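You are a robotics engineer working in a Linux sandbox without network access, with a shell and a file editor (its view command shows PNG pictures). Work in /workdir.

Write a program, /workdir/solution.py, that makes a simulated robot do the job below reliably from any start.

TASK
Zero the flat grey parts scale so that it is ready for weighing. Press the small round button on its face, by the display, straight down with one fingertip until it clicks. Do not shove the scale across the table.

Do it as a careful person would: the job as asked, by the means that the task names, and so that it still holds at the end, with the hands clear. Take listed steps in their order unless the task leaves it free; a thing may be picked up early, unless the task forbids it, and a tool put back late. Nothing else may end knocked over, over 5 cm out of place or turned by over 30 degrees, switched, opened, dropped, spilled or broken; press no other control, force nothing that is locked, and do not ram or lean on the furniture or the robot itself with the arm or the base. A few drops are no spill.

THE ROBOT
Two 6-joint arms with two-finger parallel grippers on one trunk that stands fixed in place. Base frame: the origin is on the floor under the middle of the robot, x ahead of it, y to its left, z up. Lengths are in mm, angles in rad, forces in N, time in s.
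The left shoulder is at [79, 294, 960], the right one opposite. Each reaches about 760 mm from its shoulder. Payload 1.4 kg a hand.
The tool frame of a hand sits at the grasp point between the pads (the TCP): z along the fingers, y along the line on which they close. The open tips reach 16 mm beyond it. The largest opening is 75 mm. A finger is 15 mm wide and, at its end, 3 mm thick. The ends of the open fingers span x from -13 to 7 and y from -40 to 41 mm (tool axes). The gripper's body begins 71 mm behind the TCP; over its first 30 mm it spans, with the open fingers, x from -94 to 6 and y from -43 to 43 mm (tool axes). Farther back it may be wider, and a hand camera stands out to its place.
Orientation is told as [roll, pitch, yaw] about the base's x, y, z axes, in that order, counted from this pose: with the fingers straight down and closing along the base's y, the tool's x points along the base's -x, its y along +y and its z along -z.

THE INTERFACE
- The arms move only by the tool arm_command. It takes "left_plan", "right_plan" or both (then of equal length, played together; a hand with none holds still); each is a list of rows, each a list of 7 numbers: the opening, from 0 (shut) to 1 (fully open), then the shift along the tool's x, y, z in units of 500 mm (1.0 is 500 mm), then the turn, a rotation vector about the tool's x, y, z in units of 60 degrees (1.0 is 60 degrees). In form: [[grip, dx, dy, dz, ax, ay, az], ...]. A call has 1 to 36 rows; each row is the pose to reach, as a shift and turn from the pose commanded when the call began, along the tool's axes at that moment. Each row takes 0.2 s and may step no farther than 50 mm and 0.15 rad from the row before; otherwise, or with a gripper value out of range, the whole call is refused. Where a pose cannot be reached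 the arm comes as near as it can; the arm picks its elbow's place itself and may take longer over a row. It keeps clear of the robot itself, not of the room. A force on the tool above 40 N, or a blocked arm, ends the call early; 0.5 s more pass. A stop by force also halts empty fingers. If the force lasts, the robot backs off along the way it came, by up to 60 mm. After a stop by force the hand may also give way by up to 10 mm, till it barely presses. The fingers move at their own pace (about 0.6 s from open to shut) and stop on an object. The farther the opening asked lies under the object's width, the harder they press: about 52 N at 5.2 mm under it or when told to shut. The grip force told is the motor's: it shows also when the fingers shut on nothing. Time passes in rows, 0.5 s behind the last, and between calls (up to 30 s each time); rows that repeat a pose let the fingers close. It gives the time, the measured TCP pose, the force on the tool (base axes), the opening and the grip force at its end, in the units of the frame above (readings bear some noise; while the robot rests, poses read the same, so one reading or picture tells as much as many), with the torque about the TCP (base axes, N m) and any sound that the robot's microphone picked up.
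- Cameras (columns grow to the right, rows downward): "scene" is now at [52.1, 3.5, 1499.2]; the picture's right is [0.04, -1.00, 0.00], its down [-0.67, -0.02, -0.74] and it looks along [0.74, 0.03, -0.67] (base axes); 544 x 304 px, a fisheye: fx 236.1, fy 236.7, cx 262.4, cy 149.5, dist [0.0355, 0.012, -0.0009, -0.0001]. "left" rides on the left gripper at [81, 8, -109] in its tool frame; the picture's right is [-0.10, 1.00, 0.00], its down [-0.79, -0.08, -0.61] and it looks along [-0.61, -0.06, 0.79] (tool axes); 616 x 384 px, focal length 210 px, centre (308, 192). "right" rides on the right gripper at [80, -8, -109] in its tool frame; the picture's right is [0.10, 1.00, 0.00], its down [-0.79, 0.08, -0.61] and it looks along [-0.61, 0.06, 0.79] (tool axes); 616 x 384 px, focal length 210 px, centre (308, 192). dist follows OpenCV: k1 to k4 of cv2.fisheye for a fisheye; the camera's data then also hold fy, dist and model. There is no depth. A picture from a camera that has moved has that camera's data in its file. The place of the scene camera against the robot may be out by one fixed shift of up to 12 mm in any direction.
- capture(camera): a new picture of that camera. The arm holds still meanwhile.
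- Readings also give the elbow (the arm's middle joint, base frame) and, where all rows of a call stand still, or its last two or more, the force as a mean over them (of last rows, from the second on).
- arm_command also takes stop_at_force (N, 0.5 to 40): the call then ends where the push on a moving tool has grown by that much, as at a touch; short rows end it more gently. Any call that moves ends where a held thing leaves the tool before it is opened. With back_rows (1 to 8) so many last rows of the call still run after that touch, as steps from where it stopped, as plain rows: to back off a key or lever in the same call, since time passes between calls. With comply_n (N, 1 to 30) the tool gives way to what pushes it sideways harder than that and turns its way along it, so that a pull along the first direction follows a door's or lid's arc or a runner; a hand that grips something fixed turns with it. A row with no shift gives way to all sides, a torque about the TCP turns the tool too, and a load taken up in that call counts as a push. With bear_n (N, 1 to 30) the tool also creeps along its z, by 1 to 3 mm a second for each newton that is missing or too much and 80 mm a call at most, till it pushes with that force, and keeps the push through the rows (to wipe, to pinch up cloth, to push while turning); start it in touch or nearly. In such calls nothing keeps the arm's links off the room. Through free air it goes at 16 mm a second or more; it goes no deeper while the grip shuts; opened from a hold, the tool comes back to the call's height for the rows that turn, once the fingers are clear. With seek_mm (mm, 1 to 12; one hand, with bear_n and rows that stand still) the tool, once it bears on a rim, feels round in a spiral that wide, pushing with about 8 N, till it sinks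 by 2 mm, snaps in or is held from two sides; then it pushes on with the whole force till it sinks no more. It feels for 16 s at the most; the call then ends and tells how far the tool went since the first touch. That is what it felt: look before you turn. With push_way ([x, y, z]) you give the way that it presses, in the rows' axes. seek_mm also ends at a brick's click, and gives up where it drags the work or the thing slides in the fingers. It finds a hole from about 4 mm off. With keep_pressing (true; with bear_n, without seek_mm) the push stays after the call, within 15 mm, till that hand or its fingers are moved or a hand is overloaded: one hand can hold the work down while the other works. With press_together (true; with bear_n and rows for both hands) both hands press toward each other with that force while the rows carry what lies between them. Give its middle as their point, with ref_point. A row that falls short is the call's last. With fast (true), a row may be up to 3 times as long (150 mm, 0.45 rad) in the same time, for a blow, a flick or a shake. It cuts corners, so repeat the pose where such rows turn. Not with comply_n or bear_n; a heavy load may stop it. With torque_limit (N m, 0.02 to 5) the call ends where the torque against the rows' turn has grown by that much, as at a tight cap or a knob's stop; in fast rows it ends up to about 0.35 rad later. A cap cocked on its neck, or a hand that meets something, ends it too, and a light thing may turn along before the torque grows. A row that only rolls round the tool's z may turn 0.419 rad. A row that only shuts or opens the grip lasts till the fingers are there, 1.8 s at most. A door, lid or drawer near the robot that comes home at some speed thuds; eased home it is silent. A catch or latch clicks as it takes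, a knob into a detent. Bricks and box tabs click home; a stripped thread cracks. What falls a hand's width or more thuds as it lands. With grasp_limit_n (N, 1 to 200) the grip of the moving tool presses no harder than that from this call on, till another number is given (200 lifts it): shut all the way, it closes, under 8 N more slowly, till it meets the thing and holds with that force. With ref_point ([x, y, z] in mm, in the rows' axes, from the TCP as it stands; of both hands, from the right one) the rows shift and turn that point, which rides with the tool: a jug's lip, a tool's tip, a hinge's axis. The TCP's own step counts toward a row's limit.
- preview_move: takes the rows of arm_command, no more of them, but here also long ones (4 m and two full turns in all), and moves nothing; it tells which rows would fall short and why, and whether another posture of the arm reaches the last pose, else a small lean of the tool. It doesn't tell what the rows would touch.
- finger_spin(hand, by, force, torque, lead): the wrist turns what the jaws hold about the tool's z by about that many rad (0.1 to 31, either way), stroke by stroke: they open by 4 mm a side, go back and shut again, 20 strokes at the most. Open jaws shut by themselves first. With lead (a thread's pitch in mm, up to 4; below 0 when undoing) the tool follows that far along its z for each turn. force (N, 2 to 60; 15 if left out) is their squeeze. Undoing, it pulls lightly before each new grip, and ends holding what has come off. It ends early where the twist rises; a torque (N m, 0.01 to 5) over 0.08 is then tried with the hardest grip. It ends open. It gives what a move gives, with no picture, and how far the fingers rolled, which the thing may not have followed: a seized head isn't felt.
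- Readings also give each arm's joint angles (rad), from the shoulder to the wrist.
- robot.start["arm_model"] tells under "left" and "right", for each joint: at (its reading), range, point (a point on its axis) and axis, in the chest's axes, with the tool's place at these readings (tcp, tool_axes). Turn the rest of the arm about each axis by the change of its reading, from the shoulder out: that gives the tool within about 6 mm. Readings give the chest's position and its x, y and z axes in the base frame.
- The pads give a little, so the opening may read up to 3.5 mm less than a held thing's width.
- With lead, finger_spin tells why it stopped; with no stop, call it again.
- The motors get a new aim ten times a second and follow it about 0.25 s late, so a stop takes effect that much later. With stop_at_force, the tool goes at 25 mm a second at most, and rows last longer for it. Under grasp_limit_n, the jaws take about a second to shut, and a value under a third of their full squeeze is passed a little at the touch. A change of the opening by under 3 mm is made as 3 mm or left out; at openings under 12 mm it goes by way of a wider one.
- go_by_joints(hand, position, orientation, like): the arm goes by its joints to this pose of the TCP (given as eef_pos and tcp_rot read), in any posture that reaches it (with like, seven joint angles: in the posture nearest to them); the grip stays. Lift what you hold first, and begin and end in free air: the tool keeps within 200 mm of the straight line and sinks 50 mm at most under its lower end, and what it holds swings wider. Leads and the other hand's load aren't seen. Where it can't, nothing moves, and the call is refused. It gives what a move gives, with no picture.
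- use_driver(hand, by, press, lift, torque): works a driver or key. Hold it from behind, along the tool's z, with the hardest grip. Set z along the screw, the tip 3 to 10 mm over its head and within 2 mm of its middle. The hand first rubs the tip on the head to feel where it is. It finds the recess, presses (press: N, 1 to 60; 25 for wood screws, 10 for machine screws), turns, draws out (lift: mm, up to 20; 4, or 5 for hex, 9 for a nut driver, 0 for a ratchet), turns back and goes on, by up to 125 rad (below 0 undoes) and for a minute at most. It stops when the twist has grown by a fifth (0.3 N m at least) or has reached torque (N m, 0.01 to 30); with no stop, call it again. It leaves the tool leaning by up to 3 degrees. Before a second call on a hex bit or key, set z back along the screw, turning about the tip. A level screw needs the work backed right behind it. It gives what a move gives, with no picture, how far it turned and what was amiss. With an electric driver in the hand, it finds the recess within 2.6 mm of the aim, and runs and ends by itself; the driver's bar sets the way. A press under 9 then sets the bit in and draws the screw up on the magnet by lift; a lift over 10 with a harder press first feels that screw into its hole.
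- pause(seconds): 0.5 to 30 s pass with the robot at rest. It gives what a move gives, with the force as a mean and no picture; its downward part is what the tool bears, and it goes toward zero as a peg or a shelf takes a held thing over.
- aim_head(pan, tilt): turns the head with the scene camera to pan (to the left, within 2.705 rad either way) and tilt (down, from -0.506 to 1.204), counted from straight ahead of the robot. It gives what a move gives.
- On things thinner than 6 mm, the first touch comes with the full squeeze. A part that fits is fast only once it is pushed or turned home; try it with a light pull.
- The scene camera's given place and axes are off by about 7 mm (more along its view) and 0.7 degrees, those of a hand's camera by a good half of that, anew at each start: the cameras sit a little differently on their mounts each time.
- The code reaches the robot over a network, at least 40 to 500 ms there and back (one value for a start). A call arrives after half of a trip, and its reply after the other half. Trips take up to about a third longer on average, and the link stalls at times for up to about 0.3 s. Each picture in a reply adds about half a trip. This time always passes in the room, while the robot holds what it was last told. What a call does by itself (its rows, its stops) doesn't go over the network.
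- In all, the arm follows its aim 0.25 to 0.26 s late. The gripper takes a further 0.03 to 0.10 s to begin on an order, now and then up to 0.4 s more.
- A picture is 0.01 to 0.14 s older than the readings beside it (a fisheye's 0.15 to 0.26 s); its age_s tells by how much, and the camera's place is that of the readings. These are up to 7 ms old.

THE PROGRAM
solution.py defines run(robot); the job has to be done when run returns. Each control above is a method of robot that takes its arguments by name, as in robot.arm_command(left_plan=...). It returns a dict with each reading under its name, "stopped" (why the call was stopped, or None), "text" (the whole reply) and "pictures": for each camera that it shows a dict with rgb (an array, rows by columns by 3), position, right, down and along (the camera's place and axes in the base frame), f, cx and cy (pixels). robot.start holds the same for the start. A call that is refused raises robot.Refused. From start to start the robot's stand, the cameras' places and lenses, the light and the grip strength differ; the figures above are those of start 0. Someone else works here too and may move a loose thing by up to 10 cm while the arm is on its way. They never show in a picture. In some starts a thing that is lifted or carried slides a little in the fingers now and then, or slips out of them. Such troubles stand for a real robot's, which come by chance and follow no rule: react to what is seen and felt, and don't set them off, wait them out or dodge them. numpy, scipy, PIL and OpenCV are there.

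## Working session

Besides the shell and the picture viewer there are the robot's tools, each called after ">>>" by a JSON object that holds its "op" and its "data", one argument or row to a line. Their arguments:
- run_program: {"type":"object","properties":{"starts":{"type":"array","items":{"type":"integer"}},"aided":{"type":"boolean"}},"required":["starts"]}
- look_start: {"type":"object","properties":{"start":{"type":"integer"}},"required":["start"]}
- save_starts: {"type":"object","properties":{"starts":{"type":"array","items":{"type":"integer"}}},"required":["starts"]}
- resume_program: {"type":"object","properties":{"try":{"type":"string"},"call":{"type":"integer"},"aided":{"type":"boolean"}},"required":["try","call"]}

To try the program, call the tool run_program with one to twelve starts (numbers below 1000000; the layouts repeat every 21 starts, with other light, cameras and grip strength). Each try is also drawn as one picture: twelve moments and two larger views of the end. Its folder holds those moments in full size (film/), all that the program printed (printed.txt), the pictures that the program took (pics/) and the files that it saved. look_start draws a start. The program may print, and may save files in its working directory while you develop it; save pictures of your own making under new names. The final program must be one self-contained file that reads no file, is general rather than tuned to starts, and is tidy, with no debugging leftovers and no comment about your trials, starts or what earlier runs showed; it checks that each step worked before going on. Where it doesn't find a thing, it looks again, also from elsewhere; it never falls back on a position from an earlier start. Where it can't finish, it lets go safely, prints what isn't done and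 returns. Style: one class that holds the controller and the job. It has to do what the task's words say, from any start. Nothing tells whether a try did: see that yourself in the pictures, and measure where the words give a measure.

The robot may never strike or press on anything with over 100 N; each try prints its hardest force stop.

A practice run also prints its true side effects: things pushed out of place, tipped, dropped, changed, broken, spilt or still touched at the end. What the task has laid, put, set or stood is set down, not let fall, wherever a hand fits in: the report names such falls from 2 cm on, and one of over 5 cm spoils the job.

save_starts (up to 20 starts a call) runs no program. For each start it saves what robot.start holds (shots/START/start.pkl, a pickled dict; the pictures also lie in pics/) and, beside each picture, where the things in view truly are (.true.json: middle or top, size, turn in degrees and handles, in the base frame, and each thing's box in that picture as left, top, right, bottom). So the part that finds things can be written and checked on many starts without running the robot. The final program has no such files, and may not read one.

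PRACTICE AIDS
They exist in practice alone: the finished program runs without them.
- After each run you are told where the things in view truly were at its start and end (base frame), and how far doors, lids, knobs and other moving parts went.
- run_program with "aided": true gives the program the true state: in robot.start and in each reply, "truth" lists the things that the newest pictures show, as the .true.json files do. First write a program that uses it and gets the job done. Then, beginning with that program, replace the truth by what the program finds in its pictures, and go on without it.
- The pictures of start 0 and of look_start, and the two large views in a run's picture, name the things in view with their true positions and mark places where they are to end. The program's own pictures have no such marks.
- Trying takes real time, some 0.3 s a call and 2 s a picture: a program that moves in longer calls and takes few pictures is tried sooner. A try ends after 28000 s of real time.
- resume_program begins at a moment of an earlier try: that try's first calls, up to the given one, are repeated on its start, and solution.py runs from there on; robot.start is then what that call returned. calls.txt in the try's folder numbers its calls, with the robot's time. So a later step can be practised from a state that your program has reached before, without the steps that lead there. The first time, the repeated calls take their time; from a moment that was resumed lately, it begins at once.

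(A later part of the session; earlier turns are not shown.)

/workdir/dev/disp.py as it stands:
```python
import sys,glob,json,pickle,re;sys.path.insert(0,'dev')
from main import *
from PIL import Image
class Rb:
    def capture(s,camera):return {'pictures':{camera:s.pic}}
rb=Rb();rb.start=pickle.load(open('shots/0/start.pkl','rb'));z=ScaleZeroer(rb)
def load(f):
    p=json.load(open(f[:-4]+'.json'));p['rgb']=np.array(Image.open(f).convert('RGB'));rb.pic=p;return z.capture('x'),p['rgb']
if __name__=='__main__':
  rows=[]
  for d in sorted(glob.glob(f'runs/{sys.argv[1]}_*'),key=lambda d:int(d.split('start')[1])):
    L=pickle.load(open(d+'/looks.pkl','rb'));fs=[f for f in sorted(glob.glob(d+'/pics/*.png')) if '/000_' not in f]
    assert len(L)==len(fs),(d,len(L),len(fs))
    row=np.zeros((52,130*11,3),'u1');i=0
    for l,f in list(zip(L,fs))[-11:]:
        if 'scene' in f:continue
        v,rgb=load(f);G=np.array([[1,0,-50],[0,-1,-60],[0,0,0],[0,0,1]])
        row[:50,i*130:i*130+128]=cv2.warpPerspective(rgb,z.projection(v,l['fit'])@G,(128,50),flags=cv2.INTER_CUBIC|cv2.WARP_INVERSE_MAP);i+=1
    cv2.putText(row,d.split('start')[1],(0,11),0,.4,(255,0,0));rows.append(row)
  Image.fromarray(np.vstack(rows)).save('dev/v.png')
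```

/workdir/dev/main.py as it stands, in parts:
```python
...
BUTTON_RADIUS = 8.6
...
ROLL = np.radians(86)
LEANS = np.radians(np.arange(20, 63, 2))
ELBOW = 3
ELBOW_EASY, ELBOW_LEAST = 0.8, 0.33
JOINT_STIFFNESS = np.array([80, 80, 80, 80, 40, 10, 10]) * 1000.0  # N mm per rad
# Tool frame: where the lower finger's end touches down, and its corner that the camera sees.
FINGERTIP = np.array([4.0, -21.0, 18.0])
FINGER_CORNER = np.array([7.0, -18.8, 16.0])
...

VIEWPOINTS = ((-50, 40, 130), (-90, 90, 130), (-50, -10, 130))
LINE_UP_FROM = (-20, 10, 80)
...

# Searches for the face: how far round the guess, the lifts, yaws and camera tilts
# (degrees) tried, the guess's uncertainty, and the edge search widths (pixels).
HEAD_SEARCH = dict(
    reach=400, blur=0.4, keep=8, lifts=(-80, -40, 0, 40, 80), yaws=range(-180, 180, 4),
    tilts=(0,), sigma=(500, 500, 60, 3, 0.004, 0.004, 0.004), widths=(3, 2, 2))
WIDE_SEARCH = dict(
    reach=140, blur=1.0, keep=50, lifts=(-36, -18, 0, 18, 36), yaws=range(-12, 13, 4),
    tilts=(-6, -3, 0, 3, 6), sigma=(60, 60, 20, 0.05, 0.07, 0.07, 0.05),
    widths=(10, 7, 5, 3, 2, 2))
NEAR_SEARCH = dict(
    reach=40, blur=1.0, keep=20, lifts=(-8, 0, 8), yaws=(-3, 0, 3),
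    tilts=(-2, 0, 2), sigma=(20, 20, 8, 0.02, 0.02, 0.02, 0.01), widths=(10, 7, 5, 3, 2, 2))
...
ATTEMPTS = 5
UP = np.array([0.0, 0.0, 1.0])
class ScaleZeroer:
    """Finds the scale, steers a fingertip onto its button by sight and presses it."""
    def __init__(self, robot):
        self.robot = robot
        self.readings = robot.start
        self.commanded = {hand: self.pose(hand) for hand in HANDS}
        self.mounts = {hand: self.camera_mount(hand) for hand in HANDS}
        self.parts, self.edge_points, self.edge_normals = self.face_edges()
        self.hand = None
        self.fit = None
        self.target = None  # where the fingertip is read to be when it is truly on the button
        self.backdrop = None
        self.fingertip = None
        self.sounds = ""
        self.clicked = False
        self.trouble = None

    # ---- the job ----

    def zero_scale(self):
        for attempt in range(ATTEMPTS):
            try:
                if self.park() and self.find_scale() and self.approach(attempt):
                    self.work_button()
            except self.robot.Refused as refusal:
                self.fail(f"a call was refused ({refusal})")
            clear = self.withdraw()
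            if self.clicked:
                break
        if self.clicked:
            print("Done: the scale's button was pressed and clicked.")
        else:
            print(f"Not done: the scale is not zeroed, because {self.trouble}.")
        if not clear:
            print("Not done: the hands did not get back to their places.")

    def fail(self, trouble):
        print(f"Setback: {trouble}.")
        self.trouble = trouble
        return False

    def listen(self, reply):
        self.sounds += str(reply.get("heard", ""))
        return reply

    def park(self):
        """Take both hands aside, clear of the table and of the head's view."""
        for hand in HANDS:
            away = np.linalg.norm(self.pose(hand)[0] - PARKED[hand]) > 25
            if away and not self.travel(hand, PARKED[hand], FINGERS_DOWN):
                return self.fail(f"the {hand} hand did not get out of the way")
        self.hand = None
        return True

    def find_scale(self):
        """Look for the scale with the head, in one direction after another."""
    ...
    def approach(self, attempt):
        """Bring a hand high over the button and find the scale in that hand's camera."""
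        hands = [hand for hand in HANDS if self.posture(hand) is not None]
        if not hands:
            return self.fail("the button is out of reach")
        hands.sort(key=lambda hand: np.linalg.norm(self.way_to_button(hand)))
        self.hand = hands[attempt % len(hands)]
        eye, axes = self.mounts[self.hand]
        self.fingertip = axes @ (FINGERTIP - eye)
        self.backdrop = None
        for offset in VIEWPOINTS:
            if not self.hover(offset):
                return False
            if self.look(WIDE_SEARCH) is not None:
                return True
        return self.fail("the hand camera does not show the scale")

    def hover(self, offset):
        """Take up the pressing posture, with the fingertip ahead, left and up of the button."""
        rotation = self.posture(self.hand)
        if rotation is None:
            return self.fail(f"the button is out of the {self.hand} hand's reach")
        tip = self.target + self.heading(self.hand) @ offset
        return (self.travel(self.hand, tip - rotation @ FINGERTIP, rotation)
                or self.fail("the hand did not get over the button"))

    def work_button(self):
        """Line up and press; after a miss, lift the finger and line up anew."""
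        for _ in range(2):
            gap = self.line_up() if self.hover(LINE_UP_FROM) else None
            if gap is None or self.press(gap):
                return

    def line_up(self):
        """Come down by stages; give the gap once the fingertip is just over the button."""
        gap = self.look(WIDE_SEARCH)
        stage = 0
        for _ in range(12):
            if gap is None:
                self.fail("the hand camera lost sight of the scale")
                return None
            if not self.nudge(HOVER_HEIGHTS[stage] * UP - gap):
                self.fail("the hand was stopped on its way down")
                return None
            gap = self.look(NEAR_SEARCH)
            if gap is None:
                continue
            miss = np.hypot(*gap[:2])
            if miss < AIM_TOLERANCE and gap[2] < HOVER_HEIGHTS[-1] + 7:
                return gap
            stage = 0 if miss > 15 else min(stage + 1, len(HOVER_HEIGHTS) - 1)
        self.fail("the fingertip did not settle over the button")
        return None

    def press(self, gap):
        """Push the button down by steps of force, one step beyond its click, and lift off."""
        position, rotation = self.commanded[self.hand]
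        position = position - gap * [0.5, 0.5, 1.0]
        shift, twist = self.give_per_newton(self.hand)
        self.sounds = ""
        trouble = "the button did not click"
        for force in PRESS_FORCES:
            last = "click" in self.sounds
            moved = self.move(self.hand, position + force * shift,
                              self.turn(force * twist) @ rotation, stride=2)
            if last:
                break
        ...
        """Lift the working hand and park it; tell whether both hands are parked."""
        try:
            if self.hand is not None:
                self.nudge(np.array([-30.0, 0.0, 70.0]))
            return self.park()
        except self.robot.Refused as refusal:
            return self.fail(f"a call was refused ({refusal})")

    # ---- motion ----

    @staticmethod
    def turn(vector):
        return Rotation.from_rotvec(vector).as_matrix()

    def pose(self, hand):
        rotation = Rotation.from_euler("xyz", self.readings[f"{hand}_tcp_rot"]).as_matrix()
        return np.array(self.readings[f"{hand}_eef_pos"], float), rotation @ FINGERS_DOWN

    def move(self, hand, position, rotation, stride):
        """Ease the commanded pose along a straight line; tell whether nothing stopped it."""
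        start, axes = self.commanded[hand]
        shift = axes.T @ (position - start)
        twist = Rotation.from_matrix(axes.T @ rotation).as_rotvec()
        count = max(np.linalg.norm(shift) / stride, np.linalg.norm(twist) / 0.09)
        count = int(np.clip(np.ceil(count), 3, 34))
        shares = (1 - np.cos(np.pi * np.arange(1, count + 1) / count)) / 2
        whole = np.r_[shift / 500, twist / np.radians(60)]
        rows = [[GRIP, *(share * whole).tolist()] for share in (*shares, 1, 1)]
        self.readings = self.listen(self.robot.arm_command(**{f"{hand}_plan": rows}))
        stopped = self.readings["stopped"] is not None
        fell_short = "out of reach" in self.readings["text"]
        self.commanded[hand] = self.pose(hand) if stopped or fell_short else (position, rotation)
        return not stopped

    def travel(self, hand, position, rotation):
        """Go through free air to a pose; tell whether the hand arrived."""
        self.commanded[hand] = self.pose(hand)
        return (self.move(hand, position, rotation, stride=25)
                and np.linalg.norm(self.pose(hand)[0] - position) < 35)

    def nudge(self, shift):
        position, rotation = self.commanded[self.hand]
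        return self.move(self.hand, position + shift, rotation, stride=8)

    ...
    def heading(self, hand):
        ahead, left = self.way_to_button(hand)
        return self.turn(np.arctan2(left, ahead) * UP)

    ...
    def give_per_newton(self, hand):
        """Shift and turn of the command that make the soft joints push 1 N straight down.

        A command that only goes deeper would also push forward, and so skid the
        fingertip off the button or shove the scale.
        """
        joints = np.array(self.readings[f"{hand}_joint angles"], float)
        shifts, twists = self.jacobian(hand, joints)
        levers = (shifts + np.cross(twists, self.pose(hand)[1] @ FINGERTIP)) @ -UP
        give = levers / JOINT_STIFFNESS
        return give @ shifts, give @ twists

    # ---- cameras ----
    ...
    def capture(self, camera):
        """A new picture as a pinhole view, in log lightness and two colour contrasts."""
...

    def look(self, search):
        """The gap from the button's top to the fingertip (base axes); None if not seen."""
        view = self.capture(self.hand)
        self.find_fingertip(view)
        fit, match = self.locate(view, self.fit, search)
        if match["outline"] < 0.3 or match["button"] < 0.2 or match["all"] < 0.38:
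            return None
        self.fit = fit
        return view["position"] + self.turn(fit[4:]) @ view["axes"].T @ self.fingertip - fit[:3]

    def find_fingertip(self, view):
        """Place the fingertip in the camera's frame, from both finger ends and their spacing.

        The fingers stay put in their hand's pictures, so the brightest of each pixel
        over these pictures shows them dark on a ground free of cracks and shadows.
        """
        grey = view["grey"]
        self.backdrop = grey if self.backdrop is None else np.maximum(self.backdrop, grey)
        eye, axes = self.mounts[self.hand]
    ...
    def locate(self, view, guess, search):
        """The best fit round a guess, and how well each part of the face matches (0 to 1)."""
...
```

View /workdir/dev/v.png

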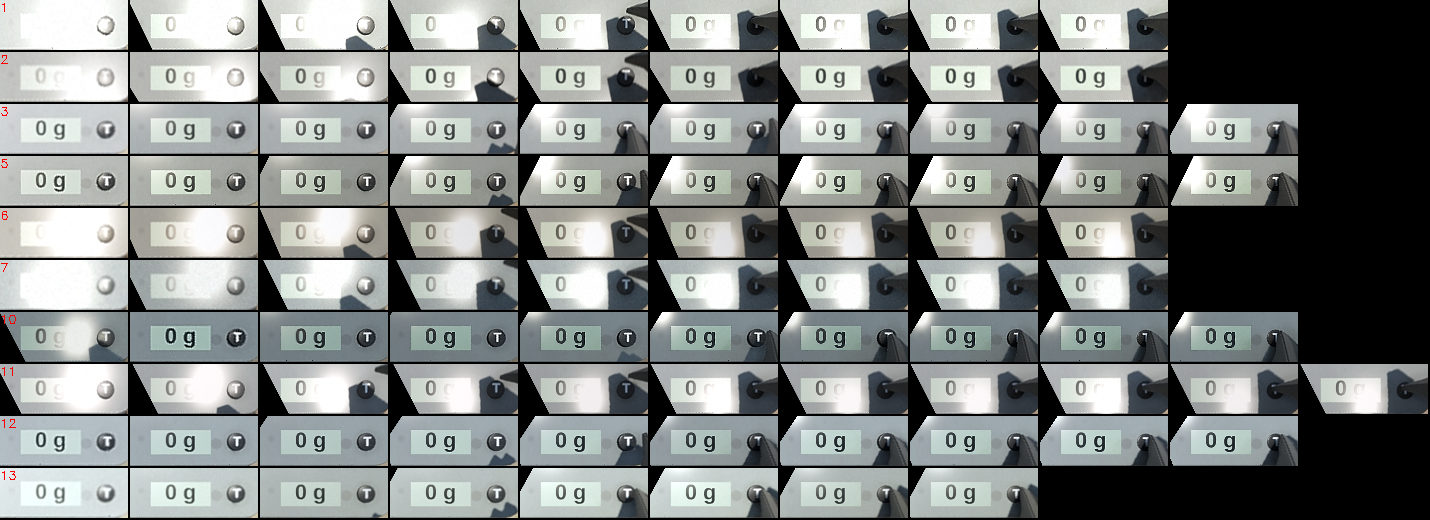

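View /workdir/dev/v2.png

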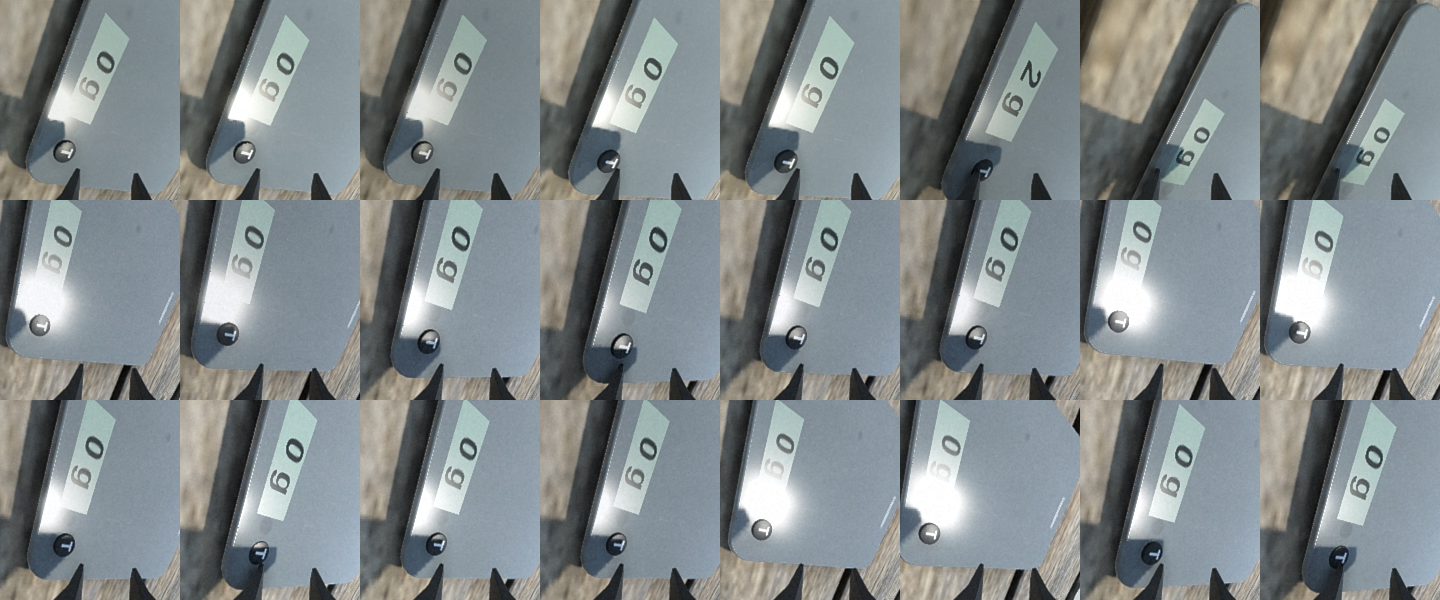

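```bash
cd /workdir && tail -8 runs/012_start3/calls.txt; cat > dev/free.py <<'EOF'


import pickle
def run(robot):
    first=robot.pause(seconds=0.5)
    print([k for k in robot.start])
    class R:
        start=pickle.load(open('/workdir/shots/3/start.pkl','rb')) if 'arm_model' not in robot.start else {**robot.start,**first,'pictures':{}}
        def __getattr__(s,k):return getattr(robot,k)
    s=ScaleZeroer(R());s.readings=first;s.hand='left';eye,axes=s.mounts['left'];s.fingertip=axes@(FINGERTIP-eye)
    s.fit=np.array([708.4,1.8,790,*np.radians([-88.5,4.8,1.2,-1.1])]);s.target=s.fit[:3];H=s.heading('left')
    s.commanded['left']=s.pose('left')
    def show(t):
        g=s.look(NEAR_SEARCH);r=robot.capture(camera='left')
        print(t,None if g is None else (H.T@g).round(1),s.fit[:3].round(1),np.degrees(s.fit[3:]).round(1),[(x.get('centre'),x.get('yaw'),x.get('tilt'),x.get('now')) for x in r['truth']],s.readings['left_wrist_force'],s.sounds);s.sounds=''
    show('now')
    for d in MOVES:
        if len(d)==3:s.nudge(H@np.array(d,float))
        else:
            p,Rr=s.commanded['left'];R2=s.turn(H@np.radians(d[3:]))@Rr;s.move('left',p+H@np.array(d[:3])+Rr@FINGERTIP-R2@FINGERTIP,R2,8)
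        show(d)
MOVES=[(0,0,-25),(-20,0,0),(0,0,25),(0,0,-25),(40,0,0),(0,0,25),(-20,-20,-25),(0,0,25),(0,40,-25),(0,0,25)]
EOF
cat dev/main.py dev/free.py > solution.py
```

```text
61 100.7 s arm_command
62 100.7 s capture
63 103.8 s arm_command
64 103.8 s capture
65 107.5 s arm_command
66 107.6 s capture
67 110.9 s arm_command
68 116.4 s arm_command
```

>>> {"op": "resume_program", "data": {
  "try": "012_start3",
  "call": 66,
  "aided": true
}}

```text
start 3: the program ran to its end; ended at 132 s after 35 calls; force stops 0; side effects: scale tare is still touched; picture: runs/013_start3/film.png
truly, at the start (base frame, mm): parts scale middle [800.0, 55.0, 776.0], turned -90.0 degrees
truly, at the end (base frame, mm): parts scale tare button middle [688.0, 10.0, 786.0], slid to -0.0 (shut 0.0, open 2.0); parts scale middle [778.0, 59.0, 776.0], turned -94.0 degrees; hose coupling middle [998.0, 203.0, 785.0], turned -95.0 degrees; parts brush middle [961.0, -255.0, 784.0], turned -85.0 degrees
truly, parts that move: parts scale tare button slides from 0 (shut) to 2 (open) mm: -0 at the start, -0 to 0.3 on the way, -0 at the end
81.0, 14.0, 786.0], None, None, -0.0), ([769.0, 66.0, 776.0], -92.0, 0, None), ([998.0, 203.0, 785.0], -95.0, 73, None), ([961.0, -255.0, 784.0], -85.0, 0, None)] [6.9, -4.1, -3.3] click
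(0, 0, 25) [ 6.5  0.7 -3.9] [664.6  21.  793.4] [-90.2   4.4   1.2  -0.6] [([670.0, 19.0, 786.0], None, None, -0.0), ([758.0, 70.0, 776.0], -92.0, 0, None), ([998.0, 203.0, 785.0], -95.0, 73, None), ([961.0, -255.0, 784.0], -85.0, 0, None)] [5.5, -2.0, -5.2] 
(0, 0, -25) [ 6.5  0.7 -3.9] [664.7  21.  791.1] [-90.1   4.4   1.1  -0.6] [([670.0, 19.0, 786.0], None, None, -0.0), ([758.0, 70.0, 776.0], -92.0, 0, None), ([998.0, 203.0, 785.0], -95.0, 73, None), ([961.0, -255.0, 784.0], -85.0, 0, None)] [-6.1, 3.6, 2.8] 
(40, 0, 0) [ 6.4  0.9 -3.8] [701.6   3.8 792. ] [-89.3   4.5   1.1  -0.9] [([706.0, 0.0, 786.0], None, None, -0.0), ([793.0, 53.0, 776.0], -91.0, 0, None), ([998.0, 203.0, 785.0], -95.0, 73, None), ([961.0, -255.0, 784.0], -85.0, 0, None), ([1041.0, -274.0, 776.0], -78.0, 0, None)] [-10.0, 5.7, 1.4] 
(0, 0, 25) [ 6.4  0.8 -3.9] [701.    4.1 793.9] [-89.4   4.5   1.2  -0.9] [([705.0, 0.0, 786.0], None, None, -0.0), ([792.0, 54.0, 776.0], -91.0, 0, None), ([998.0, 203.0, 785.0], -95.0, 73, None), ([961.0, -255.0, 784.0], -85.0, 0, None), ([1041.0, -274.0, 776.0], -78.0, 0, None)] [5.6, -2.6, -4.1] 
(-20, -20, -25) [ 6.5  0.9 -3.9] [6.904e+02 6.000e-01 7.923e+02] [-89.3   4.6   1.   -0.9] [([697.0, 0.0, 786.0], None, None, -0.0), ([784.0, 54.0, 776.0], -91.0, 0, None), ([998.0, 203.0, 785.0], -95.0, 73, None), ([961.0, -255.0, 784.0], -85.0, 0, None), ([1041.0, -274.0, 776.0], -78.0, 0, None)] [9.7, -3.7, -2.9] 
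(0, 0, 25) [ 6.3  0.9 -3.9] [677.8   1.9 793.3] [-89.5   4.6   1.1  -0.8] [([684.0, 0.0, 786.0], None, None, -0.0), ([771.0, 53.0, 776.0], -91.0, 0, None), ([961.0, -255.0, 784.0], -85.0, 0, None), ([998.0, 203.0, 785.0], -95.0, 73, None), ([1041.0, -274.0, 776.0], -78.0, 0, None)] [7.7, -3.9, -4.5] 
(0, 40, -25) [ 6.3  0.6 -4. ] [689.1   9.7 792. ] [-90.4   4.3   1.1  -0.6] [([692.0, 3.0, 786.0], None, None, 0.3), ([781.0, 53.0, 776.0], -93.0, 0, None), ([998.0, 203.0, 785.0], -95.0, 73, None), ([961.0, -255.0, 784.0], -85.0, 0, None), ([1041.0, -274.0, 776.0], -78.0, 0, None)] [3.5, -4.7, -1.2] click
(0, 0, 25) [ 6.3  0.6 -3.7] [685.6  17.1 793.7] [-91.3   4.3   1.1  -0.4] [([688.0, 10.0, 786.0], None, None, -0.0), ([778.0, 59.0, 776.0], -94.0, 0, None), ([998.0, 203.0, 785.0], -95.0, 73, None), ([961.0, -255.0, 784.0], -85.0, 0, None)] [7.6, -5.2, -5.8]
```

```bash
cd /workdir && sed -i "s/for x in r\['truth'\]\]/for x in r['truth'] if 'scale' in x['name']]/; s/^MOVES=.*/MOVES=[(0,0,0,15,0,0),(0,0,10,15,0,0),(0,0,-10,-30,0,0),(0,0,0,-15,0,0),(0,0,10,-10,0,0),(0,0,-10,25,0,0),(0,0,0,0,-12,0),(0,0,10,0,-6,0),(-30,0,0,0,28,0),(0,0,10,0,0,0)]/; /print(\[k for/d" dev/free.py && cat dev/main.py dev/free.py > solution.py; head -3 runs/013_start3/printed.txt | cut -c1-600
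```

```text
['stopped', 'text', 'clock', 'left_eef_pos', 'left_tcp_rot', 'left_wrist_force', 'left_ft_torque', 'left_gripper_width', 'left_grasp_force', 'left_joint angles', 'left_elbow', 'right_eef_pos', 'right_tcp_rot', 'right_wrist_force', 'right_ft_torque', 'right_gripper_width', 'right_grasp_force', 'right_joint angles', 'right_elbow', 'chest position', 'chest axes', 'head pan, tilt', 'taken', 'truth', 'pictures', 'arm_model']
now [ 6.4  0.8 -3.9] [682.5  13.1 793.5] [-89.6   4.5   1.2  -0.8] [([688.0, 10.0, 786.0], None, None, -0.0), ([775.0, 63.0, 776.0], -91.0, 0, None), ([998.0, 203.0, 785.0], -95.0, 73, None), ([961.0, -255.0, 784.0], -85.0, 0, None)] [8.8, -3.8, -4.6] 
(0, 0, -25) [ 6.5  0.8 -3.9] [683.   12.4 791.4] [-89.5   4.4   1.1  -0.8] [([689.0, 10.0, 786.0], None, None, -0.0), ([776.0, 63.0, 776.0], -91.0, 0, None), ([998.0, 203.0, 785.0], -95.0, 73, None), ([961.0, -255.0, 784.0], -85.0, 0, None)] [-6.6, 2.4, 2.6] 
```

>>> {"op": "resume_program", "data": {
  "try": "012_start3",
  "call": 66,
  "aided": true
}}

```text
start 3: the program ran to its end; ended at 131 s after 35 calls; force stops 0; side effects: none; picture: runs/014_start3/film.png
truly, at the start (base frame, mm): parts scale middle [800.0, 55.0, 776.0], turned -90.0 degrees
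truly, at the end (base frame, mm): parts scale tare button middle [684.0, 12.0, 786.0], slid to -0.0 (shut 0.0, open 2.0); parts scale middle [772.0, 64.0, 776.0], turned -92.0 degrees; parts brush middle [961.0, -255.0, 784.0], turned -85.0 degrees
truly, parts that move: parts scale tare button slides from 0 (shut) to 2 (open) mm: -0 at the start, -0 to -0 on the way, -0 at the end
now [ 6.8  0.6 -4.1] [682.3  13.2 793.4] [-89.6   4.5   1.2  -0.8] [([688.0, 10.0, 786.0], None, None, -0.0), ([775.0, 63.0, 776.0], -91.0, 0, None)] [8.1, -3.8, -4.2] 
(0, 0, 0, 15, 0, 0) None [682.3  13.2 793.4] [-89.6   4.5   1.2  -0.8] [([683.0, 10.0, 792.0], None, None, -0.0), ([771.0, 63.0, 791.0], -92.0, 11, None)] [-7.1, 4.5, -0.4] 
(0, 0, 10, 15, 0, 0) None [682.3  13.2 793.4] [-89.6   4.5   1.2  -0.8] [([682.0, 7.0, 797.0], None, None, -0.0), ([771.0, 57.0, 809.0], -94.0, 28, None)] [-8.2, 7.5, -1.3] 
(0, 0, -10, -30, 0, 0) [ 6.8  0.7 -4.4] [680.1  20.4 793.5] [-90.    6.4   1.3  -0.7] [([684.0, 12.0, 790.0], None, None, -0.0), ([772.0, 63.0, 778.0], -92.0, 2, None)] [6.8, -4.6, -4.8] 
(0, 0, 0, -15, 0, 0) [ 7.  -0.3 -3.4] [686.8  13.6 805. ] [-90.3   4.2  -2.7  -0.6] [([686.0, 11.0, 796.0], None, None, -0.0), ([773.0, 63.0, 781.0], -92.0, 3, None)] [3.6, -1.3, -1.7] 
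(0, 0, 10, -10, 0, 0) [12.6  1.  17.4] [680.7  14.  793.1] [-90.6   4.    0.3  -0.5] [([684.0, 12.0, 786.0], None, None, -0.0), ([772.0, 64.0, 776.0], -92.0, 0, None)] [2.7, -1.7, -2.4] 
(0, 0, -10, 25, 0, 0) [20.6  4.9 42. ] [677.7  14.4 790.3] [-90.7   4.7   1.   -0.5] [([684.0, 12.0, 786.0], None, None, -0.0), ([772.0, 64.0, 776.0], -92.0, 0, None)] [-7.6, 4.3, 1.9] 
(0, 0, 0, 0, -12, 0) [20.1  4.  19.1] [677.3  14.2 792.1] [-91.1   4.9   0.9  -0.4] [([684.0, 12.0, 786.0], None, None, -0.0), ([772.0, 64.0, 776.0], -92.0, 0, None)] [6.9, -3.8, -3.0] 
(0, 0, 10, 0, -6, 0) [19.5  4.3 27.3] [676.7  14.  792.1] [-91.4   4.9   0.9  -0.3] [([684.0, 12.0, 786.0], None, None, -0.0), ([772.0, 64.0, 776.0], -92.0, 0, None)] [4.8, -2.9, -2.5] 
(-30, 0, 0, 0, 28, 0) [-10.7   3.6  52.1] [678.5  15.8 789.9] [-90.3   4.5   1.1  -0.6] [([684.0, 12.0, 786.0], None, None, -0.0), ([772.0, 64.0, 776.0], -92.0, 0, None)] [-7.2, 4.9, -0.2] 
(0, 0, 10, 0, 0, 0) [-13.3   3.7  52.3] [678.5  15.9 790.8] [-90.3   4.5   1.1  -0.6] [([684.0, 12.0, 786.0], None, None, -0.0), ([772.0, 64.0, 776.0], -92.0, 0, None)] [-3.5, 2.9, -1.6]
```

```bash
cd /workdir && cat > dev/map.py <<'EOF'


class Dbg(ScaleZeroer):
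    off=np.zeros(3);now=None
    def listen(s,r):
        t=[x['now'] for x in r.get('truth',[]) if 'now' in x]
        if 'clock' not in r: s.now=t
        return super().listen(r)
    def look(s,x):
        g=super().look(x);s.raw=g
        return None if g is None else g-s.off
    def work_button(s):
        s.hover(LINE_UP_FROM);H=s.heading(s.hand)
        sh,tw=s.give_per_newton(s.hand)
        print(s.hand,'lean',np.degrees(np.arccos(-(s.turn(s.fit[4:])@s.pose(s.hand)[1])[2,2])).round(),(H.T@sh).round(1),np.degrees(H.T@tw).round(2))
        f=lambda:None if s.raw is None else (H.T@s.raw).round(1).tolist()[::2]
        ln=lambda:'%.1f'%np.degrees(np.arccos(-s.pose(s.hand)[1][2,2]))
        for e in (0,-.7,-1.4,-2.1)*2:
            gap=s.line_up()
            if gap is None: continue
            out=[e,f(),ln()]
            position, rot = s.commanded[s.hand]
            position = position - gap * [0.5, 0.5, 1.0]
            shift, twist = s.give_per_newton(s.hand);shift=shift+H@[e,0,0]
            for F in (3,4.5,6):
                s.sounds=''
                s.move(s.hand, position + F * shift, s.turn(F * twist) @ rot, stride=2)
                gap=s.look(NEAR_SEARCH)
                out+=['|',f(),*s.now,'c'*s.sounds.count('click'),ln()]
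                if gap is None:break
            s.sounds=''
            s.move(s.hand, position + 45 * UP, rot, stride=12)
            s.look(NEAR_SEARCH)
            print(*out,'lift',f(),s.sounds)
            if s.raw is None or s.raw[2]<4: break
        s.clicked=True
def run(robot):Dbg(robot).zero_scale()
EOF
cat dev/main.py dev/map.py > solution.py
```

```text
(no output)
```

>>> {"op": "run_program", "data": {
  "starts": [3,4,24,17],
  "aided": true
}}

```text
start 3: the program ran to its end; ended at 206 s after 128 calls; force stops 0; side effects: none; picture: runs/015_start3/film.png
truly, at the start (base frame, mm): parts scale middle [800.0, 55.0, 776.0], turned -90.0 degrees
truly, at the end (base frame, mm): parts scale tare button middle [714.0, -1.0, 786.0], slid to -0.0 (shut 0.0, open 2.0); parts scale middle [800.0, 55.0, 776.0], turned -90.0 degrees
truly, parts that move: parts scale tare button slides from 0 (shut) to 2 (open) mm: -0 at the start, -0 to 2 on the way, -0 at the end
left lean 56.0 [-2.2 -0.3 -9.5] [-0.21  1.11 -0.01]
0 [0.6, 7.8] 59.7 | [0.8, -1.7] 1.0 c 60.1 | [1.5, -3.1] 2.0  60.3 | [3.1, -3.1] 2.0  60.7 lift [-6.5, 17.0] 
-0.7 [-0.2, 8.5] 59.8 | [0.4, -1.7] 1.0 c 60.4 | [1.1, -3.0] 2.0  60.8 | [2.0, -3.2] 2.0  60.9 lift [-5.8, 15.4] 
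-1.4 [-0.3, 9.1] 59.8 | [-0.6, -2.4] 1.7 c 60.9 | [-0.2, -3.0] 2.0  61.2 | [1.1, -3.2] 2.0  62.0 lift [-6.7, 13.3] 
-2.1 [0.1, 8.6] 59.7 | [-0.9, -3.1] 2.0 c 61.4 | None 2.0  62.1 lift [-5.4, 18.2] 
0 [1.0, 8.8] 59.4 | [1.1, -2.0] 1.3 c 60.1 | [2.9, -2.8] 1.9  60.5 | [4.7, -3.0] 2.0  60.9 lift [-4.9, 18.1] 
-0.7 [0.7, 10.5] 59.8 | [0.5, -2.1] 1.3 c 60.5 | [1.7, -3.1] 2.0  60.6 | [2.5, -3.1] 2.0  61.2 lift [-6.2, 12.6] 
-1.4 [-0.3, 8.9] 59.7 | [-2.6, -1.6] 1.1 c 60.2 | [-1.7, -3.2] 2.0  60.8 | [-0.6, -3.3] 2.0  61.6 lift [-5.5, 19.2] 
-2.1 [0.1, 7.2] 59.6 | [-1.0, -3.1] 2.0 c 61.3 | [-0.7, -3.2] 2.0  62.2 | [-1.7, -2.4] 2.0  63.0 lift [-6.7, 19.3] 
Done: the scale's button was pressed and clicked.

start 4: the program ran to its end; ended at 216 s after 140 calls; force stops 0; side effects: none; picture: runs/015_start4/film.png
truly, at the start (base frame, mm): parts scale middle [741.0, -1.0, 776.0], turned -90.0 degrees
truly, at the end (base frame, mm): parts scale middle [741.0, -1.0, 776.0], turned -90.0 degrees
truly, parts that move: parts scale tare button slides from 0 (shut) to 2 (open) mm: -0 at the start, -0 to 2 on the way, -0 at the end
right lean 41.0 [-2.2 -0.6 -7.3] [-0.23  0.92 -0.02]
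0 [0.6, 8.1] 39.2 | [-1.5, -2.6] 2.0 c 39.0 | [-0.7, -2.7] 2.0  38.8 | [-0.7, -2.7] 2.0  38.8 lift [-5.5, 20.9] 
-0.7 [1.1, 12.1] 39.4 | [-2.1, -2.6] 2.0 c 39.0 | [-1.7, -2.6] 2.0  39.2 | [-1.5, -2.7] 2.0  39.3 lift [-5.9, 16.9] 
-1.4 [-0.5, 7.7] 39.2 | [-3.7, -2.6] 2.0 c 39.2 | [-3.8, -2.6] 2.0  39.7 | [-3.8, -2.6] 2.0  39.8 lift [-8.4, 17.6] 
-2.1 [1.9, 11.5] 39.1 | [-1.7, -2.7] 2.0 c 39.6 | [-1.7, -2.7] 2.0  40.2 | [-1.6, -2.9] 2.0  40.8 lift [-4.2, 25.3] 
0 [0.1, 14.8] 39.1 | [-0.7, -2.1] 2.0 c 38.7 | [-0.3, -2.2] 2.0  38.7 | [0.0, -2.2] 2.0  38.6 lift [-4.9, 21.9] 
-0.7 [-0.3, 6.3] 39.3 | [-1.9, -2.0] 2.0 c 39.2 | [-1.4, -2.5] 2.0  39.4 | [-1.4, -2.5] 2.0  39.3 lift [-6.3, 17.9] 
-1.4 [0.3, 8.3] 39.3 | [-1.7, -2.4] 2.0 c 40.0 | [-1.6, -2.5] 2.0  40.2 | [-1.5, -2.6] 2.0  40.6 lift [-7.1, 18.7] 
-2.1 [1.2, 7.6] 38.4 | [-1.2, -2.4] 2.0 c 39.3 | [-1.2, -2.4] 2.0  39.9 | [-1.2, -2.5] 2.0  40.1 lift [-0.3, 29.2] 
Done: the scale's button was pressed and clicked.

start 24: the program ran to its end; ended at 220 s after 132 calls; force stops 0; side effects: none; picture: runs/015_start24/film.png
truly, at the start (base frame, mm): parts scale tare button middle [714.0, -1.0, 782.0], slid to -0.0 (shut 0.0, open 2.0); parts scale middle [800.0, 55.0, 772.0], turned -90.0 degrees
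truly, at the end (base frame, mm): parts scale tare button middle [714.0, -1.0, 782.0], slid to -0.0 (shut 0.0, open 2.0); parts scale middle [800.0, 55.0, 772.0], turned -90.0 degrees
truly, parts that move: parts scale tare button slides from 0 (shut) to 2 (open) mm: -0 at the start, -0 to 2 on the way, -0 at the end
right lean 57.0 [-2.2 -0.4 -9.4] [-0.22  1.09 -0.03]
0 [1.2, 7.3] 58.0 | [1.7, -3.2] 2.0 c 58.2 | [2.9, -2.9] 2.0  58.8 | [5.9, -3.0] 2.0  59.1 lift [-7.2, 18.1] 
-0.7 [-2.4, -0.9] 57.0 | [-2.3, -2.5] 1.6 c 57.2 | [-1.8, -2.7] 2.0  57.6 | [-0.8, -2.9] 2.0  58.0 lift [-4.3, 28.3] 
-1.4 [1.4, 14.4] 57.9 | [1.5, -2.9] 2.0 c 59.3 | [1.4, -2.9] 2.0  59.2 | [2.3, -3.0] 2.0  59.7 lift [-4.9, 16.1] 
-2.1 [1.6, 14.1] 57.2 | [-0.1, -2.8] 2.0 c 58.6 | [0.4, -2.9] 2.0  59.4 | [0.1, -2.6] 2.0  60.2 lift [-5.8, 16.5] 
0 [0.8, 12.6] 57.6 | [2.1, -2.7] 2.0 c 58.1 | [4.7, -2.8] 2.0  58.6 | [6.6, -3.0] 2.0  58.9 lift [-4.5, 18.9] 
-0.7 [0.5, 7.9] 57.6 | [1.9, -3.1] 2.0 c 58.3 | [2.7, -2.9] 2.0  58.8 | [4.5, -3.0] 2.0  59.2 lift [-4.8, 19.4] 
-1.4 [1.1, 9.2] 57.6 | [-0.6, -2.9] 2.0 c 59.2 | [0.1, -2.9] 2.0  59.6 | [-0.1, -2.5] 2.0  60.1 lift [-6.2, 17.7] 
-2.1 [1.7, 12.9] 57.8 | [-0.4, -2.8] 2.0 c 59.2 | [0.1, -2.9] 2.0  60.0 | [-0.5, -2.6] 2.0  60.6 lift [-4.2, 20.4] 
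Done: the scale's button was pressed and clicked.

start 17: the program ran to its end; ended at 284 s after 152 calls; force stops 0; side effects: none; picture: runs/015_start17/film.png
truly, at the start (base frame, mm): parts scale middle [746.0, 116.0, 765.0], turned -87.0 degrees
truly, at the end (base frame, mm): parts scale tare button middle [663.0, 56.0, 775.0], slid to -0.0 (shut 0.0, open 2.0); parts scale middle [746.0, 116.0, 765.0], turned -87.0 degrees
truly, parts that move: parts scale tare button slides from 0 (shut) to 2 (open) mm: -0 at the start, -0 to 2 on the way, -0 at the end
left lean 38.0 [-2.3 -0.5 -7. ] [-0.21  0.9  -0.  ]
0 [-0.2, 11.3] 36.1 | [-2.6, -2.9] 2.0 c 35.6 | [-1.9, -3.4] 2.0  35.4 | [-1.7, -3.0] 2.0  35.3 lift [-8.0, 20.3] 
-0.7 [-1.6, 7.0] 35.1 | [-5.1, -2.3] 1.6 c 34.1 | [-4.8, -3.4] 2.0  34.1 | [-5.1, -2.9] 2.0  34.3 lift [6.2, 56.5] 
-1.4 [1.2, 11.9] 36.3 | [-2.4, -3.0] 2.0 c 36.3 | [-3.0, -2.2] 2.0  36.6 | [-3.2, -1.8] 2.0  36.7 lift [-5.6, 23.0] 
-2.1 [-1.4, 4.9] 36.1 | [-3.8, -2.8] 2.0 c 36.2 | [-4.3, -1.8] 2.0  36.9 | [-4.4, -1.6] 2.0  37.4 lift [-4.2, 31.7] 
0 [0.6, 9.0] 36.1 | [-0.9, -2.9] 2.0 c 35.6 | [-0.7, -2.8] 2.0  35.5 | [-0.4, -2.9] 2.0  35.1 lift [-5.0, 24.8] 
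-0.7 [-0.4, 8.7] 36.1 | [-2.0, -2.9] 2.0 c 35.8 | [-1.3, -3.1] 2.0  35.7 | [-1.9, -1.8] 2.0  35.8 lift [-4.5, 25.9] 
-1.4 [-0.5, 6.5] 36.2 | [-2.9, -2.8] 2.0 c 36.2 | [-3.5, -1.8] 2.0  36.3 | [-3.5, -1.9] 2.0  36.8 lift [-4.3, 31.3] 
-2.1 [-0.7, 5.4] 36.1 | [-2.7, -2.9] 2.0 c 36.6 | [-3.4, -1.9] 2.0  37.2 | [-3.4, -1.9] 2.0  37.7 lift [-6.2, 26.0] 
Done: the scale's button was pressed and clicked.
```

```bash
cd /workdir && cat > dev/neg.py <<'EOF'
from disp import *
np.set_printoptions(suppress=True,linewidth=220,precision=1)
rng=np.random.default_rng(0)
Q=lambda m:(np.array(list(m.values()))*100).round()
pos=[];neg=[];found=0
for d in sorted(glob.glob(f'runs/{sys.argv[1]}_*')):
    L=pickle.load(open(d+'/looks.pkl','rb'));fs=[f for f in sorted(glob.glob(d+'/pics/*.png')) if '/000_' not in f]
    for l,f in zip(L,fs):
        if l['reach']!=40:continue
        pos.append(Q(l['match']));v,_=load(f)
        for k in range(2):
            a=rng.uniform(0,7);r=rng.uniform(30,100);g=l['fit']+[r*np.cos(a),r*np.sin(a),0,rng.normal()*.1,0,0,0]
            fit,m=z.locate(v,g,NEAR_SEARCH);e=np.linalg.norm(fit[:3]-l['fit'][:3])
            eb=np.linalg.norm(z.turn(fit[4:]).T@(fit[:3]-v['position'])-z.turn(l['fit'][4:]).T@(l['fit'][:3]-v['position']))
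            if eb>4:neg.append([*Q(m),eb,np.linalg.norm(fit[:3]-g[:3])])
            else:found+=1
pos=np.array(pos);neg=np.array(neg);print(len(pos),pos.min(0),found,len(neg))
print(neg[np.argsort(-neg[:,3])][:25])
print(np.sort(neg[:,5])[:10])
EOF
time python3 dev/neg.py '00[78]'
```

```text
127 [34. 21. 31. 40.] 87 167
[[39.  35.  27.  35.  13.  44.8]
 [40.  37.  17.  34.   8.5 42.7]
 [31.  32.  34.  32.  12.9 42.3]
 [38.  36.  16.  32.  13.1 57. ]
 [36.  35.   6.  28.   8.1 47.6]
 [34.  23.  16.  27.   4.  31.3]
 [26.  47.  11.  27.  16.2 62.7]
 [34.  24.  15.  27.  12.  57.1]
 [32.  29.   9.  26.  11.1 37.5]
 [30.  30.  16.  26.  41.3 57. ]
 [23.  44.  12.  26.  18.5 51.6]
 [33.  23.  16.  26.  13.4 35.7]
 [51.   0.   0.  26.  40.4 32.7]
 [30.  24.  17.  25.  23.9 58.4]
 [22.  35.  19.  25.  16.7 38.7]
 [26.  19.  30.  25.   9.5 54.1]
 [36.  22.   7.  25.  17.3 49.1]
 [21.  34.  19.  24.  24.9 60.2]
 [38.   7.  13.  24.  18.8 47.4]
 [23.  25.  24.  24.  42.6 36.2]
 [22.  41.  12.  24.  18.4 48.1]
 [31.   1.  34.  24.  11.3 64.1]
 [46.   4.   3.  24.  53.5 27.4]
 [35.  21.   2.  23.  20.9 42.8]
 [28.  25.  13.  23.  45.6 52.5]]
[ 0.5  1.5  3.2  3.6  6.6  7.5 10.3 10.4 10.8 13.8]
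real	1m20.800s
user	1m20.738s
sys	0m0.172s
```

```bash
cd /workdir && python3 - <<'EOF'
s=open('dev/main.py').read()
def rep(a,b):
    global s
    assert s.count(a)==1,(s.count(a),a)
    s=s.replace(a,b)
def between(a,b,new):
    global s
    i=s.index(a);j=s.index(b);s=s[:i]+new+s[j:]
rep('LEANS = np.radians(np.arange(20, 63, 2))','LEANS = np.radians(np.arange(20, 65, 2))')
rep('ELBOW_EASY, ELBOW_LEAST = 0.8, 0.33','ELBOW_EASY, ELBOW_LEAST = 0.8, 0.45')
rep('FINGERTIP = np.array([4.0, -21.0, 18.0])','FINGERTIP = np.array([5.0, -21.0, 18.0])')
between('VIEWPOINTS =','\n# Searches for','''# Places of the fingertip from the button: ahead, left and up, as seen from the shoulder.
VIEWPOINTS = ((-50, 40, 130), (-90, 90, 130), (-50, -10, 130))
WAY_IN = ((-20, 10, 80), (0, 0, 50))
HOVER_HIGH, HOVER_LOW = 22.0, 10.0
AIM_TOLERANCE = 2.5

PRESS_FORCES = (3.0, 4.0, 5.0, 6.0, 7.0, 8.0)
DRAW_BACK = 1.2  # mm per newton, against the leaning finger's forward creep
LIFT = 55.0
PEEL = np.radians(-25)
''')
rep('''        self.sounds = ""
        self.clicked = False
''','''        self.clicked = False
        self.touching = False
''')
between('    def zero_scale(self):','    def park(self):','''    def zero_scale(self):
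        for attempt in range(ATTEMPTS):
            try:
                if self.park() and self.find_scale() and self.approach(attempt):
                    self.work_button()
            except self.robot.Refused as refusal:
                self.fail(f"a call was refused ({refusal})")
            clear = self.withdraw()
            if self.clicked or self.touching:
                break
        if self.clicked:
            print("The scale's button was pressed and clicked.")
        else:
            print(f"Not done: the scale is not zeroed, because {self.trouble}.")
        print("Both hands are clear." if clear else "Not done: the hands are not clear.")

    def fail(self, trouble):
        print(f"Setback: {trouble}.")
        self.trouble = trouble
        return False

    def listen(self, reply):
        """Note a click, if the fingertip is near enough to have made it."""
        near = self.gap is not None and np.linalg.norm(self.gap) < 2 * HOVER_HIGH
        if near and "click" in str(reply.get("heard", "")):
            self.clicked = True
        return reply

''')
rep('''        self.backdrop = None
        self.fingertip = None
''','''        self.gap = None  # from the button's top to the fingertip, as last seen
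        self.backdrop = None
        self.fingertip = None
''')
rep('''        self.hand = None
        return True
''','''        self.hand = self.gap = None
        return True
''')
rep('''            if self.look(WIDE_SEARCH) is not None:
                return True
''','''            if self.look(WIDE_SEARCH):
                return True
''')
rep('''        """Take up the pressing posture, with the fingertip ahead, left and up of the button."""
''','''        """Take up the pressing posture, with the fingertip at an offset from the button."""
''')
between('    def work_button(self):','    # ---- motion ----','''    def work_button(self):
        """Line up and press; after a miss, do so once more."""
        for _ in range(2):
            if not (self.come_in() and self.line_up()):
                return
            self.press()
            if not self.free_finger() or self.clicked:
                return

    def come_in(self):
        """Come over the button, fitting the posture anew to each closer look."""
        for offset in WAY_IN:
            if not self.hover(offset):
                return False
            if not self.look(WIDE_SEARCH):
                return self.fail("the hand camera lost sight of the scale")
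        return True

    def line_up(self):
        """Steer the fingertip by sight till it rests just over the button."""
        height = HOVER_HIGH
        for _ in range(12):
            target = self.target
            if not self.nudge(height * UP - self.gap):
                return self.fail("the hand was held up on its way down")
            if not self.look(NEAR_SEARCH):
                return self.fail("the hand camera lost sight of the scale")
            miss, drift = np.hypot(*self.gap[:2]), np.hypot(*(self.target - target)[:2])
            if max(miss, drift) < AIM_TOLERANCE and self.gap[2] < HOVER_LOW + 6:
                return True
            height = HOVER_LOW if miss < BUTTON_RADIUS else HOVER_HIGH
        return self.fail("the fingertip did not settle over the button")

    def press(self):
        """Push the button down by steps of force, to one step beyond its click, and let go."""
        position, rotation = self.commanded[self.hand]
        position = position - self.gap * [0.5, 0.5, 1.0]
        shift, twist = self.give_per_newton(self.hand)
        target, last_step = self.target, False
        self.touching = True
        for force in PRESS_FORCES:
            moved = self.move(self.hand, position + force * shift,
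                              self.turn(force * twist) @ rotation, stride=2)
            if last_step or not (moved and self.look(NEAR_SEARCH)):
                break
            off_button = np.hypot(*self.gap[:2]) > BUTTON_RADIUS - 2
            sliding = np.hypot(*(self.target - target)[:2]) > 12
            if off_button or sliding:
                break
            position = position - max(self.gap[2], 0) * UP
            last_step = self.clicked
        self.move(self.hand, position + LIFT * UP, rotation, stride=12)
        if not self.clicked:
            self.fail("the button did not click")

    def free_finger(self):
        """See that the fingertip has left the scale; roll it off if it has not."""
        position, rotation = self.commanded[self.hand]
        ahead = self.heading(self.hand)[:, 0]
        for peel in (PEEL, -PEEL, PEEL, 0.0):
            self.touching = self.look(NEAR_SEARCH) and self.gap[2] < 2
            if not self.touching:
                return True
            rolled = self.turn(peel * ahead) @ rotation
            self.move(self.hand, position + (rotation - rolled) @ FINGERTIP + 35 * abs(peel) * UP,
                      rolled, stride=8)
        return self.fail("the fingertip is caught on the scale")

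    def withdraw(self):
        """Lift the working hand and park it; tell whether both hands are parked."""
        if self.touching:
            return False
        try:
            if self.hand is not None:
                self.nudge(np.array([-30.0, 0.0, 70.0]))
            return self.park()
        except self.robot.Refused as refusal:
            return self.fail(f"a call was refused ({refusal})")

''')
rep('''        """Ease the commanded pose along a straight line; tell whether nothing stopped it."""''',
'''        """Ease the commanded pose along a straight line; tell whether nothing held it up."""''')
rep('''        stopped = self.readings["stopped"] is not None
        fell_short = "out of reach" in self.readings["text"]
        self.commanded[hand] = self.pose(hand) if stopped or fell_short else (position, rotation)
        return not stopped
''','''        held_up = self.readings["stopped"] is not None or "out of reach" in self.readings["text"]
        self.commanded[hand] = self.pose(hand) if held_up else (position, rotation)
        return not held_up
''')
rep('''        return (self.move(hand, position, rotation, stride=25)
                and np.linalg.norm(self.pose(hand)[0] - position) < 35)
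''','''        self.move(hand, position, rotation, stride=25)
        return (self.readings["stopped"] is None
                and np.linalg.norm(self.pose(hand)[0] - position) < 35)
''')
rep('''        return give @ shifts, give @ twists
''','''        return give @ shifts - DRAW_BACK * self.heading(hand)[:, 0], give @ twists
''')
between('    def look(self, search):','    def find_fingertip(','''    def look(self, search):
        """Measure the gap anew with the working hand's camera; tell whether it shows the scale."""
        view = self.capture(self.hand)
        self.find_fingertip(view)
        fit, match = self.locate(view, self.fit, search)
        plain = match["all"] > 0.38 and match["outline"] > 0.3 and match["button"] > 0.2
        # Glare or the finger may hide part of the face: where it was just seen, less will do.
        expected = self.gap is not None and np.linalg.norm(fit[:3] - self.fit[:3]) < 8
        if not (plain or expected and match["all"] > 0.28):
            return False
        tip = view["position"] + self.turn(fit[4:]) @ view["axes"].T @ self.fingertip
        position, rotation = self.pose(self.hand)
        self.fit, self.gap = fit, tip - fit[:3]
        self.target = position + rotation @ FINGERTIP - self.gap
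        return True

''')
open('dev/main.py','w').write(s)
EOF
grep -n "self.target" dev/main.py
cat > dev/dbg.py <<'EOF'


import pickle
class Dbg(ScaleZeroer):
    def __init__(s,robot):
        s.lines=[];s.looks=[];s.inpress=False;s.sum=[];s.lean=0;s.elb=0
        super().__init__(robot)
    def p(s,*a):
        with np.printoptions(suppress=True,linewidth=220,precision=1): s.lines.append(' '.join(str(x) for x in a))
    def locate(s,view,guess,search):
        r=super().locate(view,guess,search);s.m=r[1];s.f=r[0]
        s.looks.append(dict(guess=guess,fit=r[0],match=r[1],reach=search['reach'],hand=s.hand))
        if search is HEAD_SEARCH:s.p('head',r[0][:3],np.degrees(r[0][3:4]),(np.array(list(r[1].values()))*100).round())
        return r
    def look(s,search):
        ok=super().look(search);eye,ax=s.mounts[s.hand];g=s.heading(s.hand).T@s.gap if ok else None
        s.p('    gap',g,'b',s.f[:3],'t',s.target,'w',np.degrees(s.f[3:]),'q',(np.array(list(s.m.values()))*100).round(),'tip',None if s.fingertip is None else ax.T@s.fingertip+eye-FINGERTIP)
        if s.touching:s.sum.append(str(None if g is None else g.round(1).tolist()))
        return ok
    def press(s):
        s.lean=np.degrees(np.arccos(-(s.turn(s.fit[4:])@s.pose(s.hand)[1])[2,2]));s.elb=s.readings[s.hand+'_joint angles'][3]
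        s.inpress=True;s.p('PRESS');super().press();s.inpress=False
    def move(s,h,p,R,stride):
        ok=super().move(h,p,R,stride);r=s.readings;T,Rm=s.pose(h)
        s.p(h,r['clock'],'err',T-p,'F',r[h+'_wrist_force'],'elbow',r[h+'_joint angles'][3],r[h+'_gripper_width'],r['stopped'] or '',r.get('heard',''),'OOR' if 'out of reach' in r['text'] else '')
        if r.get('heard'): s.sum.append(('' if s.inpress else 'OUTSIDE ')+str(r['heard']))
        return ok
def run(robot):
    d=Dbg(robot)
    try:d.zero_scale()
    finally:
        open('dbg.txt','w').write('\n'.join(d.lines)+'\n');pickle.dump(d.looks,open('looks.pkl','wb'))
        print(d.looks[-1]['hand'],'lean',round(d.lean),'elb',d.elb,'looks',len(d.looks),'head',[round(float(v),2) for v in d.looks[0]['match'].values()][:2],'minq',round(min(l['match']['all'] for l in d.looks[1:]),2),' | '.join(d.sum))
EOF
cat dev/main.py dev/dbg.py > solution.py
```

```text
82:        self.target = None  # where the fingertip is read to be when it is truly on the button
139:                self.target = self.fit[:3]
165:        tip = self.target + self.heading(self.hand) @ offset
191:            target = self.target
196:            miss, drift = np.hypot(*self.gap[:2]), np.hypot(*(self.target - target)[:2])
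207:        target, last_step = self.target, False
215:            sliding = np.hypot(*(self.target - target)[:2]) > 12
324:        return (self.target - self.robot.start["chest position"] - shoulder)[:2]
335:            elbow = self.elbow_angle(hand, self.target + 20 * UP, rotation)
391:        self.target = position + rotation @ FINGERTIP - self.gap
```

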